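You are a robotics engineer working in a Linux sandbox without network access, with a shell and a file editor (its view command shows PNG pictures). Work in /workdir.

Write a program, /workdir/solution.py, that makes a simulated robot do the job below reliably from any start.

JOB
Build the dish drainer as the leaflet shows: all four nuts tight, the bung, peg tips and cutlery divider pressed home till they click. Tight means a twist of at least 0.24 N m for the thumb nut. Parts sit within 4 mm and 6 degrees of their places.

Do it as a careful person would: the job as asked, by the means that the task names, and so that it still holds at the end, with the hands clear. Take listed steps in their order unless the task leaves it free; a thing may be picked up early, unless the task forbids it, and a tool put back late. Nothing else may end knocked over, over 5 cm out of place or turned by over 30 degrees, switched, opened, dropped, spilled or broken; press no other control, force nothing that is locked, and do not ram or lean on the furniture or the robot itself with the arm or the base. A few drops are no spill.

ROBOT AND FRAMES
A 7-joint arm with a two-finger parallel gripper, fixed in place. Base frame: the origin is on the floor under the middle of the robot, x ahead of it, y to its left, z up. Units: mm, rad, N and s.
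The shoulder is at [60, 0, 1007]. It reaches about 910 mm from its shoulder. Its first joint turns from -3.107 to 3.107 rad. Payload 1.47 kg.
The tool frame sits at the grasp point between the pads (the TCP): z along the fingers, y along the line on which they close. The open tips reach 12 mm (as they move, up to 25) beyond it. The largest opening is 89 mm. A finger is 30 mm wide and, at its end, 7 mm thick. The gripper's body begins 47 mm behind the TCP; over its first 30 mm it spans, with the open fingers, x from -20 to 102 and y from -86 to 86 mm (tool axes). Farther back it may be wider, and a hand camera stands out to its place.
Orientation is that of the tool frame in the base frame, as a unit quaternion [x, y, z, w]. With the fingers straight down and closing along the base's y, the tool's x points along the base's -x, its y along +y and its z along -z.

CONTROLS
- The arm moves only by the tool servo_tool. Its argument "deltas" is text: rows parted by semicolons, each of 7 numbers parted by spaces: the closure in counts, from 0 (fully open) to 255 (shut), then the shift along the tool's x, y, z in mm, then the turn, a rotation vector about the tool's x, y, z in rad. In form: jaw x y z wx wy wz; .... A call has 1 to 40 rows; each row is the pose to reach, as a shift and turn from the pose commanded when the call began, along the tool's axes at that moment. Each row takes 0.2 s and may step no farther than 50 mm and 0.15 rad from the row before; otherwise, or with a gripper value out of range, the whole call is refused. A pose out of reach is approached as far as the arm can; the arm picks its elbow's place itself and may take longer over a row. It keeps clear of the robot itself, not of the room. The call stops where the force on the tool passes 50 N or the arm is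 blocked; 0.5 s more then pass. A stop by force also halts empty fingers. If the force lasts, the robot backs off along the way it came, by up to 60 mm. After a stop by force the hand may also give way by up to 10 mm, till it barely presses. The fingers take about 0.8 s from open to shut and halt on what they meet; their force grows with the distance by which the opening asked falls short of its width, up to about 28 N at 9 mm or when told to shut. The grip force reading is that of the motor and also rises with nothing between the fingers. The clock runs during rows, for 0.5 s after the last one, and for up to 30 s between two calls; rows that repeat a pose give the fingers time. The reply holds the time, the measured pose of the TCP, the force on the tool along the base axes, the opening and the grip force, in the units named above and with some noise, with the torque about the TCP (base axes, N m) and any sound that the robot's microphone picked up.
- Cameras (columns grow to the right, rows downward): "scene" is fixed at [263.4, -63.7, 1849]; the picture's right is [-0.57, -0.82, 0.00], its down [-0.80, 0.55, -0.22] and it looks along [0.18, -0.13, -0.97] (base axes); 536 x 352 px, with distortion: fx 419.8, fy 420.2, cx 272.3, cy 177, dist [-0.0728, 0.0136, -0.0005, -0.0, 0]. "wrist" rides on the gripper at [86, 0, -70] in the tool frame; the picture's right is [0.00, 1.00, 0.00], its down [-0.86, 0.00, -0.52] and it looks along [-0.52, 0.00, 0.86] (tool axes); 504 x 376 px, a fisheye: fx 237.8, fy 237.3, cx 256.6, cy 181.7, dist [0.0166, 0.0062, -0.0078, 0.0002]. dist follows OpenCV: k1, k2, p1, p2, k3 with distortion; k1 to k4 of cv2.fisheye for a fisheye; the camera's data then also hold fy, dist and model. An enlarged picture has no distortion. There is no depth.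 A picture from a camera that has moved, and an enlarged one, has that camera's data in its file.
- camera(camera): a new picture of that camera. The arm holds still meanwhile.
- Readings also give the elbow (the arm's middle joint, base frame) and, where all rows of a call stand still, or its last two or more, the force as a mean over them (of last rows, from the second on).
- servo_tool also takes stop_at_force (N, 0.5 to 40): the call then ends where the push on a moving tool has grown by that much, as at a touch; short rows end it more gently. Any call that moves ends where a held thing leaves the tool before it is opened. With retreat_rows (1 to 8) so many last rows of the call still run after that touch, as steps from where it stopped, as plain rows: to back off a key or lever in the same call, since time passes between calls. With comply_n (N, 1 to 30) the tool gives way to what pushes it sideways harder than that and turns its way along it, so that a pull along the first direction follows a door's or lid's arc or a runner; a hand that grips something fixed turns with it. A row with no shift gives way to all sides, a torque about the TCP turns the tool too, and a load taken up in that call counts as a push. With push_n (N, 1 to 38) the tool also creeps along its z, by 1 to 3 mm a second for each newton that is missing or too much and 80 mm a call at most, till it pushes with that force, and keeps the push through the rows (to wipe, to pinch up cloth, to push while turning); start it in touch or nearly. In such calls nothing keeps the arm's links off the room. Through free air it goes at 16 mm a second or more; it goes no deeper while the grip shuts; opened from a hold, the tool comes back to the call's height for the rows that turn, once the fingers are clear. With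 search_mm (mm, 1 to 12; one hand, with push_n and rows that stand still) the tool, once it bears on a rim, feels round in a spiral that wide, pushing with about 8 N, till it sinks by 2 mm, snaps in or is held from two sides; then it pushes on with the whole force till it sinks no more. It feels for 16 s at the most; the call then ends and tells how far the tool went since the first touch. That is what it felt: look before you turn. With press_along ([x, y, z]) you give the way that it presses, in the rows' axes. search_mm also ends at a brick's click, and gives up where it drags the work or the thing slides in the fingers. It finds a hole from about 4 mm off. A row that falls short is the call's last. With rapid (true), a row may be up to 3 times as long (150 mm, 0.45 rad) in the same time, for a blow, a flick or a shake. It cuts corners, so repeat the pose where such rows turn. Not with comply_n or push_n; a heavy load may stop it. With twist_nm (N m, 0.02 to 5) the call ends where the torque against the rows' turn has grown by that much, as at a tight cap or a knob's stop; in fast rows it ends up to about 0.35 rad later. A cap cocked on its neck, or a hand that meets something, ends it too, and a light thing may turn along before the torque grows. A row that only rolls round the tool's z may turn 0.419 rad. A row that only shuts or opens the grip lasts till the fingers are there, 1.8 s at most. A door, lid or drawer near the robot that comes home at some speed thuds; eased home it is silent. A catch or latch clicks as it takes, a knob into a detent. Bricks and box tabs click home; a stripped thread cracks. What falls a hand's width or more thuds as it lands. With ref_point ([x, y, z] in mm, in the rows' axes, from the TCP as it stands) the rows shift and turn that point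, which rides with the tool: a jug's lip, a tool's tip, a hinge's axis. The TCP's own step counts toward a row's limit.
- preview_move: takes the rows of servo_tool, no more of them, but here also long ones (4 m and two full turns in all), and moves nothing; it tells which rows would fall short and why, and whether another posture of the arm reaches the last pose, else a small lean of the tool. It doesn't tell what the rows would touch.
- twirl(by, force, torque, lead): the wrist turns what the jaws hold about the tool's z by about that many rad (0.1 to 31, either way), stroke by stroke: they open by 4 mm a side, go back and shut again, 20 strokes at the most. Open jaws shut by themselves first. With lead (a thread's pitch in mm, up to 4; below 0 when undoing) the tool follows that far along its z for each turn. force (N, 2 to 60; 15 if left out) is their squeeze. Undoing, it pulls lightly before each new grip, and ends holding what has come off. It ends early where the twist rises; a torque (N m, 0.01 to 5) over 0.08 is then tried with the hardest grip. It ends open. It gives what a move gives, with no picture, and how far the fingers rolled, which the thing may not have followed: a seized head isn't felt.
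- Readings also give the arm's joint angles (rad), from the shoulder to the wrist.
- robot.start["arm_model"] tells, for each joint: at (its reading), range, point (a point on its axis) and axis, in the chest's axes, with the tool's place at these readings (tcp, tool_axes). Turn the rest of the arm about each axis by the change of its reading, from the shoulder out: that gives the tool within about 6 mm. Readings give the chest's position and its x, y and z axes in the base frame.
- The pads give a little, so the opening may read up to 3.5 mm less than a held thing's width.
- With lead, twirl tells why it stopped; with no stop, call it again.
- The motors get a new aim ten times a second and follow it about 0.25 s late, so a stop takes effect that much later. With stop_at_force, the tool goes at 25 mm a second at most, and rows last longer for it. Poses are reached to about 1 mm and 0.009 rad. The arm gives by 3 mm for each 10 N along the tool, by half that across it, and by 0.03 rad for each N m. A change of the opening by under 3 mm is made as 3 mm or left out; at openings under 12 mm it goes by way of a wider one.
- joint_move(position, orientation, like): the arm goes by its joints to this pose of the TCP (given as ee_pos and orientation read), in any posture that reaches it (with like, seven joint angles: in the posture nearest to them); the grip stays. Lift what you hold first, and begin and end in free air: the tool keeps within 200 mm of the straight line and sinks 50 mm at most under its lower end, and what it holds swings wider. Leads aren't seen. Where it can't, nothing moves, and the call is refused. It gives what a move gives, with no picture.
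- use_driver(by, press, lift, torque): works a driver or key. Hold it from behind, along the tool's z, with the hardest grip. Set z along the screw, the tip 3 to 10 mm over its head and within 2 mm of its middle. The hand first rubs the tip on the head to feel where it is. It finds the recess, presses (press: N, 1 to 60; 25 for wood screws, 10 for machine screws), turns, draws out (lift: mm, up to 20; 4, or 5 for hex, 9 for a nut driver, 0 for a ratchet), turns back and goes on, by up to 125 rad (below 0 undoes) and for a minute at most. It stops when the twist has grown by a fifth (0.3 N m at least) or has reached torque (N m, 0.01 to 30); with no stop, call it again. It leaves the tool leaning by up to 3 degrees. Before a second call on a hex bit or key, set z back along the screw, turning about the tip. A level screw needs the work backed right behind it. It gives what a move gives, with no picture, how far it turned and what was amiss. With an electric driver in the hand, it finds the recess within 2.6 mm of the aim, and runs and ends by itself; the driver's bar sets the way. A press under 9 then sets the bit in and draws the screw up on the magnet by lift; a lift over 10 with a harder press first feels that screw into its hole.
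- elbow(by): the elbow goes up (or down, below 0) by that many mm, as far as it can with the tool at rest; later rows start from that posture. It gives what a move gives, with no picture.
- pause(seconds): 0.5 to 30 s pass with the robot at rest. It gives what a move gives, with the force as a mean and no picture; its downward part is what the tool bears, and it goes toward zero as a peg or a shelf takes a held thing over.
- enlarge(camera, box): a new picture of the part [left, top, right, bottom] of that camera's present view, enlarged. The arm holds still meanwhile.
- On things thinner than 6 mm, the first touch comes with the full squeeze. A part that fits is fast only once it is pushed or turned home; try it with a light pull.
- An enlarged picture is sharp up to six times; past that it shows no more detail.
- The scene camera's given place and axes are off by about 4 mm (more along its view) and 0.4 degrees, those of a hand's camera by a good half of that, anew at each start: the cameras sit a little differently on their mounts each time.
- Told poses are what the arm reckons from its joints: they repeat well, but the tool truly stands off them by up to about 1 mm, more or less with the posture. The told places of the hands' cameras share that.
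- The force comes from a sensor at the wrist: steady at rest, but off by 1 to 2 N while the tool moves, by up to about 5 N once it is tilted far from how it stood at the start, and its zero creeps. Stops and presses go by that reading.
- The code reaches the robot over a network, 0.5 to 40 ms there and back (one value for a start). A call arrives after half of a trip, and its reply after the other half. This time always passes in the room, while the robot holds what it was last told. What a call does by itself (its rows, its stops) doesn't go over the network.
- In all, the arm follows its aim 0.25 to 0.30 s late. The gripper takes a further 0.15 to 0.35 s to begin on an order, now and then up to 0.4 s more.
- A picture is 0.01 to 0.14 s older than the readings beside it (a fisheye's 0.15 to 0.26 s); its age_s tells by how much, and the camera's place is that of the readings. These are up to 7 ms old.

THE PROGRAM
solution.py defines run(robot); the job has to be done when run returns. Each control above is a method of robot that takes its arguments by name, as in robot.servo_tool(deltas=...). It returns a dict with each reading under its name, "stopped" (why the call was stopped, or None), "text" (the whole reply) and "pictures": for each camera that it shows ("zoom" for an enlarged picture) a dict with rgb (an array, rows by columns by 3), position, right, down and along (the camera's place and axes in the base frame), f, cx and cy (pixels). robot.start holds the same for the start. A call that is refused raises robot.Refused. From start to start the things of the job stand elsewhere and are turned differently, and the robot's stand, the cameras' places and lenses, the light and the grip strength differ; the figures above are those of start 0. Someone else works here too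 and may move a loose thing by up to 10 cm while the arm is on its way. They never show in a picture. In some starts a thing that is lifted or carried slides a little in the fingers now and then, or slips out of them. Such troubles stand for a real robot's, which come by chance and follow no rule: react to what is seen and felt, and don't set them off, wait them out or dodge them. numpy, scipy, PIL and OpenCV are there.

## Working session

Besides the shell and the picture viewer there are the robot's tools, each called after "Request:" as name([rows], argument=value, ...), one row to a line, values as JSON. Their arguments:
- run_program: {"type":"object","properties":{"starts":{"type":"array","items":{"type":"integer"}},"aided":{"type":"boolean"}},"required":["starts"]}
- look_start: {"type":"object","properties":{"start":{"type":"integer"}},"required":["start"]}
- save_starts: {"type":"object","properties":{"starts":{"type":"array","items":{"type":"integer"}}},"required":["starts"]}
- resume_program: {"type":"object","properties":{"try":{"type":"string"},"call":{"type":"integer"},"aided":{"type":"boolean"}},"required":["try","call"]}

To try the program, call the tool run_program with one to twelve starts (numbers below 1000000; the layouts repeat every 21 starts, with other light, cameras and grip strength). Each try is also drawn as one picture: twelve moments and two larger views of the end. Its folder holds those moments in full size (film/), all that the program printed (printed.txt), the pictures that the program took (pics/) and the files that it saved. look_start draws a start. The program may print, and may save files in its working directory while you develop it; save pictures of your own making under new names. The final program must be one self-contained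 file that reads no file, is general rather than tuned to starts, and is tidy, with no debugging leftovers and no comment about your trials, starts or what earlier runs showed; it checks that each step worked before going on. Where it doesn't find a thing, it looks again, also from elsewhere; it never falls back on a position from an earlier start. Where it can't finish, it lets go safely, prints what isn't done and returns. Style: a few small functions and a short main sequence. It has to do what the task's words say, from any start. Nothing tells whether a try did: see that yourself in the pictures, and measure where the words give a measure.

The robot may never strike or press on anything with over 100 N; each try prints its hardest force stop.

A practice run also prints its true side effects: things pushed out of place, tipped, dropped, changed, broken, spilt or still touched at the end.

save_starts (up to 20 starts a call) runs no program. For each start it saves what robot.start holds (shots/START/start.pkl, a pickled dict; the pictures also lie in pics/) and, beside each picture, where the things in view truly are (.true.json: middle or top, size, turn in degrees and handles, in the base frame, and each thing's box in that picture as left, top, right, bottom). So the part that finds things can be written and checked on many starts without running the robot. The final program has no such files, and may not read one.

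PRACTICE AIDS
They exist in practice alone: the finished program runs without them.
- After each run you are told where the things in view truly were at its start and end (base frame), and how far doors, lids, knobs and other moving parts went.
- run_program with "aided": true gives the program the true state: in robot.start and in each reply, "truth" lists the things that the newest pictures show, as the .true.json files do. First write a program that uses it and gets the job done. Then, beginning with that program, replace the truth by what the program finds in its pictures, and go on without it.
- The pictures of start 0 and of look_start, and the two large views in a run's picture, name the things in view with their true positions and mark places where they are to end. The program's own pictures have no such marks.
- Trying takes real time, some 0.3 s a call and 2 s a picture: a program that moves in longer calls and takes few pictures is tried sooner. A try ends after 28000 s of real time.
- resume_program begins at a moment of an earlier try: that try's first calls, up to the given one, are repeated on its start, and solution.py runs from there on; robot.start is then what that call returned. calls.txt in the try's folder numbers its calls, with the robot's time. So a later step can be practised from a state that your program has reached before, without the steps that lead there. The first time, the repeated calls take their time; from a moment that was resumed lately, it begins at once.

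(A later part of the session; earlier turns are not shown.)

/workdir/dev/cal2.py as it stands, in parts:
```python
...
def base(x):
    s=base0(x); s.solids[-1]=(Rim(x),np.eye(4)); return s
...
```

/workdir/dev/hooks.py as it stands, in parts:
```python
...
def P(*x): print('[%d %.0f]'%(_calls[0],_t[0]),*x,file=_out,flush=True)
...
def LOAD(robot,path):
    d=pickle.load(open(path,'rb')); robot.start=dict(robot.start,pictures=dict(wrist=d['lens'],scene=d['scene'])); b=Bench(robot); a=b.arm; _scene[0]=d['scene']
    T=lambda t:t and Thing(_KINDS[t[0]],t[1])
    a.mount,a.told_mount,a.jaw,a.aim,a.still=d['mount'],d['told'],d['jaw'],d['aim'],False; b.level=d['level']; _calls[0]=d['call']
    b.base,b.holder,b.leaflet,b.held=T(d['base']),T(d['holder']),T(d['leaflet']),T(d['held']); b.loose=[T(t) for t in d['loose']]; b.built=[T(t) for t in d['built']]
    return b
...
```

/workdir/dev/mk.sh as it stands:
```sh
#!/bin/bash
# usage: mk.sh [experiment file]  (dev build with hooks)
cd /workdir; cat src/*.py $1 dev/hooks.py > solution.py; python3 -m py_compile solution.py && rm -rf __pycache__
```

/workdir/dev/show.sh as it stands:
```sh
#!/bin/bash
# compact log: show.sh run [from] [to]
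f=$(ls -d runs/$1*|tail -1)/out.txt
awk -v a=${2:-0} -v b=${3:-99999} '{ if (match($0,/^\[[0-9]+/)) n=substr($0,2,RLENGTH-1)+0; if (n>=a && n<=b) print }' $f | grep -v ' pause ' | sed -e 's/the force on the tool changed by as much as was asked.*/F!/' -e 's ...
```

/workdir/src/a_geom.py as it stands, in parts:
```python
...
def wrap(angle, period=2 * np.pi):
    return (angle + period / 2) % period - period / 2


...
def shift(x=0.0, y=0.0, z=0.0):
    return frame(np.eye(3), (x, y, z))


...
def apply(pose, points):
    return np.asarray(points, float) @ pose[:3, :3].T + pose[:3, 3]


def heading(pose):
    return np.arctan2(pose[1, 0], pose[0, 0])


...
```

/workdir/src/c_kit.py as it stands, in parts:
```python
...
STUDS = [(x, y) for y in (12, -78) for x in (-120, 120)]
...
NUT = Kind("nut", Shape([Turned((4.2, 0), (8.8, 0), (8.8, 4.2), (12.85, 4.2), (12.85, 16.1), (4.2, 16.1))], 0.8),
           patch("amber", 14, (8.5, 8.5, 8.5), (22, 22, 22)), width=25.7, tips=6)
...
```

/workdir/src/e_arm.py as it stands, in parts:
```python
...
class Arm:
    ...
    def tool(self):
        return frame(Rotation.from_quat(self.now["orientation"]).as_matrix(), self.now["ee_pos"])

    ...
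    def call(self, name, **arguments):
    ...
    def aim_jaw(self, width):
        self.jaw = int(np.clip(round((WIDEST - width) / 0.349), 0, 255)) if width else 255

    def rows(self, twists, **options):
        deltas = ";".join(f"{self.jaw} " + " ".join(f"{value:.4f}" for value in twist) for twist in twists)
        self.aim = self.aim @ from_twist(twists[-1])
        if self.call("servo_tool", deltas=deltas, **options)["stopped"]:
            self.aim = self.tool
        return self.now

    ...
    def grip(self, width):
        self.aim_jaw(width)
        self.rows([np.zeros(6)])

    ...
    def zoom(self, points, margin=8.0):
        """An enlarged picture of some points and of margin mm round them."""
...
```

```bash
cd /workdir; dev/show.sh 016 | grep -v '0.027  >' | grep -v '^\(t:\|ee_pos\|orient\|force\|grip_w\|grasp\|elbow\|chest\|mean\)' | cut -c1-1200 | head -24
```

```text
[134 262]    twirl {'by': 6, 'force': 15, 'torque': 0.3, 'lead': 1.25} > 445.1 -38.0 803.0 F 0.0 -0.2 -0.1 w 39.5 fingers rolled: 0.908 strokes: 2 stopped: the twist at the wrist rose to the torque asked for
[134 262] {'stopped': 'the twist at the wrist rose to the torque asked for', 'text': 't: 262.1\nee_pos: [445.1, -38.0, 803.0]\norientation: [0.971, 0.24, -0.009, -0.002]\nforce: [0.0, -0.2, -0.1]\nmean force: [0.12, -0.16, -0.11]\ntorque: [0.04, 0.01, 0.0]\ngr
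[136 263] truth [([314.0, 155.0, 748.0], -136.0, 0), ([365.0, -434.0, 748.0], -35.0, 0), ([445.0, -38.0, 779.0], -167.0, 0)]
[137 265]    servo 2 151 0 0 0 0 0 -0.6  > 444.9 -38.3 803.0 F 0.0 -0.1 -0.1 w 36.5
[138 266]    servo 1 255 0 0 0 0 0 0  > 444.8 -38.3 803.0 F -0.3 -0.3 0.0 w 25.6
[154 278] PROBE a [-0.02, 0.13, 0.2, 0.26, 0.31, 0.27, 0.37, 0.3, 0.45, 0.47, 0.35, 0.37, 0.34, 0.33, 0.34, 0.3, 0.31] [25.3, 25.3, 25.3, 25.3, 25.3, 25.3, 25.3, 25.3, 25.6, 25.6, 25.6, 25.6, 26.0, 26.0, 26.0, 26.0] turned -24.243912914932217 27.9 z 6.79999994
[155 279]    servo 1 151 0 0 0 0 0 0  > 445.5 -38.2 802.8 F -0.1 0.0 -0.1 w 35.9
[157 280] truth [([314.0, 155.0, 748.0], -136.0, 0), ([365.0, -434.0, 748.0], -35.0, 0), ([445.0, -38.0, 779.0], -173.0, 0)]
[158 294]    twirl {'by': 1, 'force': 40, 'torque': 0.4, 'lead': 1.25} > 445.6 -38.3 802.8 F 0.1 -0.1 0.1 w 39.5 fingers rolled: 0.279 strokes: 2 stopped: the twist at the wrist rose to the torque asked for
[158 294] t: 293.5
torque: [0.01, 0.03, 0.01]
joint angles: [1.548, -0.585, -1.67, 2.466, -0.841, 0.831, 0.175]
fingers rolled: 0.279
strokes: 2
stopped: the twist at the wrist rose to the torque asked for the twist at the wrist rose to the torque asked for
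[160 294] truth [([314.0, 155.0, 748.0], -136.0, 0), ([365.0, -434.0, 748.0], -35.0, 0), ([445.0, -38.0, 779.0], -173.0, 0)]
[161 294] Traceback (most recent call last):
  File "solution.py", line 1105, in run
    try: _run(Rec(robot))
         ~~~~^^^^^^^^^^^^
  File "solution.py", line 1056, in run
    probe(b,pose,16,0.027,'deeper',dz=pose[2,3]+25+2-arm.tool[2,3] and arm.tool[2,3]-pose[2,3]-27)
    ~~~~~^^^^^^^^^^^^^^^^^^^^^^^^^^^^^^^^^^^^^^^^^^^^^^^^^^^^^^^^^^^^^^^^^^^^^^^^^^^^^^^^^^^^^^^^^
  File "solution.py", line 1045, in probe
```

```bash
cd /workdir && cat > dev/e10.py <<'E'
def YAW(b,pose):
    b.arm.zoom(apply(pose,NUT.shape.cloud)); return [t['yaw'] for t in b.arm.now['truth'] if 'nut' in t['name'] and t['centre'][2]>770]
def roll(b,by,dz=0,**o):
    n=int(np.ceil(abs(by)/0.41)); return b.arm.rows([[0,0,dz*(i+1)/n,0,0,by*(i+1)/n] for i in range(n)],**o)
def probe(b,pose,n,step,tag,back=0.6,dz=0,dx=0,every=99):
    arm=b.arm; arm.aim_jaw(36); arm.rows([[0,0,0,0,0,-back/2],[0,0,0,0,0,-back]]); arm.rows([[dx,0,dz,0,0,0]]); arm.grip(0); T=[arm.now['torque'][2]]; h=heading(arm.tool); W=[]
    for k in range(n):
        r=arm.rows([[dx*(np.cos(step)-1),dx*np.sin(step)*1,0,0,0,step]]); T.append(r['torque'][2]); W.append(r['grip_width'])
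        if k%every==every-1: T.append(YAW(b,pose))
        if abs(r['torque'][2])>0.5: break
    P('PROBE',tag,T,W,'turned',np.degrees(wrap(heading(arm.tool)-h)),r['grasp_force'],'z',arm.tool[2,3]-pose[2,3]-25); arm.grip(36); arm.rows([[-dx,0,0,0,0,0]]); P(YAW(b,pose))
def run(robot):
    b=LOAD(robot,'/workdir/runs/015_start3/state_132.pkl'); arm=b.arm; arm.aim=arm.tool
    pose=b.base.pose@shift(*STUDS[2],31); P(YAW(b,pose)); left=18.6
    while left>0:
        by=min(left,2.4-arm.now['joint angles'][6]); r=roll(b,by,by/6.28*1.25); left-=by; P('rolled',by,r['torque'],r['force'])
        if left>0: arm.grip(36); roll(b,-2.4-arm.now['joint angles'][6]); arm.grip(0)
    arm.grip(36); P(YAW(b,pose))
    probe(b,pose,28,0.027,'a',every=4)
    r=arm.call('twirl',by=1,force=15,torque=0.35,lead=1.25); P(r['stopped'],YAW(b,pose))
    probe(b,pose,12,0.027,'deeper',dz=arm.tool[2,3]-pose[2,3]-27)
    probe(b,pose,12,0.027,'high',dz=-8)
    probe(b,pose,12,-0.027,'undo',back=0,dz=4,every=2)
E
dev/mk.sh "dev/x_common.py dev/e10.py"; ls runs/015_start3/*.pkl | tr '\n' ' '
```

```text
runs/015_start3/state_105.pkl runs/015_start3/state_110.pkl runs/015_start3/state_131.pkl runs/015_start3/state_132.pkl runs/015_start3/state_28.pkl runs/015_start3/state_49.pkl runs/015_start3/state_54.pkl runs/015_start3/state_75.pkl runs/015_start3/state_84.pkl 
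```

Request:
resume_program(try="runs/015_start3", call=132, aided=true)

```text
start 3: the program ran to its end; ended at 312 s after 143 calls; force stops 0; side effects: none; picture: runs/017_start3/film.png
truly, at the start (base frame, mm): dish drainer base middle [506.0, 443.0, 761.0], turned -48.0 degrees; bamboo rail middle [330.0, 550.0, 749.0], turned 45.0 degrees; bamboo rail middle [273.0, 573.0, 749.0], turned 43.0 degrees; plate hoop middle [658.0, 183.0, 795.0], turned -37.0 degrees; plate hoop middle [687.0, 161.0, 795.0], turned -37.0 degrees; plate hoop middle [715.0, 139.0, 795.0], turned -37.0 degrees; plate hoop middle [740.0, 120.0, 795.0], turned -37.0 degrees; plate hoop middle [773.0, 96.0, 795.0], turned -37.0 degrees; glass peg middle [726.0, 256.0, 801.0], turned -37.0 degrees; glass peg middle [774.0, 220.0, 801.0], turned -37.0 degrees; glass peg middle [822.0, 184.0, 801.0], turned -37.0 degrees; cutlery cup middle [74.0, 697.0, 790.0], turned 0.0 degrees; drain bung middle [633.0, 38.0, 753.0], turned -166.0 degrees; thumb nut middle [424.0, 267.0, 748.0], turned -132.0 degrees; thumb nut middle [278.0, 382.0, 748.0], turned 55.0 degrees; thumb nut middle [344.0, 386.0, 748.0], turned 173.0 degrees
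truly, at the end (base frame, mm): dish drainer base middle [506.0, 443.0, 761.0], turned -48.0 degrees; bamboo rail middle [448.0, 391.0, 762.0], turned 132.0 degrees; bamboo rail middle [273.0, 573.0, 749.0], turned 43.0 degrees; plate hoop middle [658.0, 183.0, 795.0], turned -37.0 degrees; plate hoop middle [687.0, 161.0, 795.0], turned -37.0 degrees; plate hoop middle [715.0, 139.0, 795.0], turned -37.0 degrees; plate hoop middle [740.0, 120.0, 795.0], turned -37.0 degrees; plate hoop middle [773.0, 96.0, 795.0], turned -37.0 degrees; glass peg middle [726.0, 256.0, 801.0], turned -37.0 degrees; glass peg middle [774.0, 220.0, 801.0], turned -37.0 degrees; glass peg middle [822.0, 184.0, 801.0], turned -37.0 degrees; cutlery cup middle [634.0, 415.0, 803.0], turned -53.0 degrees; drain bung middle [633.0, 38.0, 753.0], turned -166.0 degrees; thumb nut middle [424.0, 267.0, 748.0], turned -132.0 degrees; thumb nut middle [278.0, 382.0, 748.0], turned 55.0 degrees; thumb nut middle [368.0, 479.0, 779.0], turned -172.0 degrees
```

```bash
cd /workdir; dev/show.sh 017 | grep -v '0.027  >' | cut -c1-700 | head -22;  dev/show.sh 017 | grep -v 'servo' | tail -12
```

```text
[134 176] [-175.0]
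[135 177]    servo 6 255 0 0 0.458 0 0 2.3  > 368.2 478.7 805.4 F -0.9 -1.8 0.5 w 25.6
[135 177] rolled 2.302 [-0.05, 0.19, 0.01] [-0.9, -1.8, 0.5]
[136 179]    servo 1 151 0 0 0 0 0 0  > 368.3 479.7 805.6 F 0.2 0.3 0.3 w 35.5
[137 182]    servo 12 151 0 0 0 0 0 -4.62  > 368.4 478.9 805.6 F 0.3 0.1 0.1 w 35.5
[138 183]    servo 1 255 0 0 0 0 0 0  > 369.1 479.2 805.3 F 0.7 -0.8 1.0 w 25.3
[139 186]    servo 11 255 0 0 0.877 0 0 4.41  > 367.6 479.6 804.4 F -3.2 0.5 0.6 w 25.3
[139 186] rolled 4.404999999999999 [-0.03, 0.15, -0.01] [-3.2, 0.5, 0.6]
[140 189]    servo 1 151 0 0 0 0 0 0  > 368.3 479.4 804.3 F 0.3 0.3 0.3 w 36.5
[141 191]    servo 11 151 0 0 0 0 0 -4.42  > 367.7 479.6 803.6 F 0.3 0.3 -0.1 w 36.5
[142 193]    servo 1 255 0 0 0 0 0 0  > 368.2 479.1 803.7 F 0.2 -0.7 0.8 w 25.9
[143 195]    servo 11 255 0 0 0.879 0 0 4.42  > 368.1 479.4 802.8 F 0.1 0.0 0.2 w 25.9
[143 195] rolled 4.417999999999999 [-0.03, 0.2, -0.03] [0.1, 0.0, 0.2]
[144 197]    servo 1 151 0 0 0 0 0 0  > 368.6 479.4 803.6 F 0.2 0.2 0.5 w 36.0
[145 199]    servo 11 151 0 0 0 0 0 -4.41  > 368.0 480.0 803.1 F 0.2 0.2 0.2 w 36.0
[146 201]    servo 1 255 0 0 0 0 0 0  > 368.4 479.3 803.6 F 0.2 -2.5 1.3 w 25.6
[147 204]    servo 11 255 0 0 0.875 0 0 4.4  > 367.8 479.3 802.7 F -1.4 -0.3 0.1 w 25.3
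[147 204] rolled 4.397 [0.0, 0.2, 0.02] [-1.4, -0.3, 0.1]
[148 205]    servo 1 151 0 0 0 0 0 0  > 368.8 479.7 802.5 F 0.3 0.1 0.4 w 36.5
[149 207]    servo 11 151 0 0 0 0 0 -4.4  > 368.2 479.5 802.2 F 0.4 0.4 -0.1 w 36.5
[150 208]    servo 1 255 0 0 0 0 0 0  > 368.4 479.0 802.2 F 0.4 -0.7 0.4 w 25.9
[151 211]    servo 8 255 0 0 0.613 0 0 3.08  > 367.7 478.9 801.6 F -1.8 -3.1 1.3 w 25.9
[154 213] [-161.0]
[199 244] PROBE a [-0.01, 0.02, 0.01, -0.04, 0.02, [-167.0], 0.06, -0.04, 0.12, 0.15, [-173.0], 0.08, 0.12, 0.16, 0.22, [-177.0], 0.21, 0.12, 0.14, 0.14, [-177.0], 0.09, 0.1, 0.1, 0.2, [-177.0], 0.25, 0.25, 0.32, 0.28, [179.0], 0.37, 0.33, 0.33, 0.29, [177.0]]
[203 247] [177.0]
[204 260]    twirl {'by': 1, 'force': 15, 'torque': 0.35, 'lead': 1.25} > 368.7 478.6 801.6 F 0.4 0.3 0.3 w 38.7 fingers rolled: 0.349 strokes: 2 stopped: the twist at the wrist rose to the torque asked for
[206 262] the twist at the wrist rose to the torque asked for [177.0]
[221 273] PROBE deeper [0.13, 0.33, 0.38, 0.44, 0.49, 0.42, 0.34, 0.29, 0.28, 0.27, 0.3, 0.29, 0.25] [25.3, 25.3, 25.3, 25.6, 25.6, 25.6, 25.6, 25.6, 25.9, 25.9, 25.9, 25.9] turned -18.133644284271334 27.9 z 1.8999999236535814
[225 276] [174.0]
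[240 288] PROBE high [-0.06, 0.31, 0.28, 0.26, 0.25, 0.22, 0.21, 0.18, 0.12, 0.14, 0.08, 0.15, 0.21] [25.9, 25.9, 25.9, 25.9, 25.9, 25.9, 25.6, 25.6, 25.6, 25.6, 25.3, 25.3] turned -18.258113860817662 27.6 z 10.399999923653581
[244 291] [174.0]
[271 309] PROBE undo [0.12, -0.27, -0.37, [174.0], -0.42, -0.34, [176.0], -0.37, -0.33, [179.0], -0.2, -0.21, [-178.0], -0.1, -0.04, [-175.0], -0.14, -0.06, [-172.0]] [25.3, 25.3, 25.6, 25.6, 25.6, 25.6, 25.6, 25.6, 25.6, 25.6, 25.6, 25.6] turned 18.4748525962
[275 312] [-172.0]
[275 312] end
```

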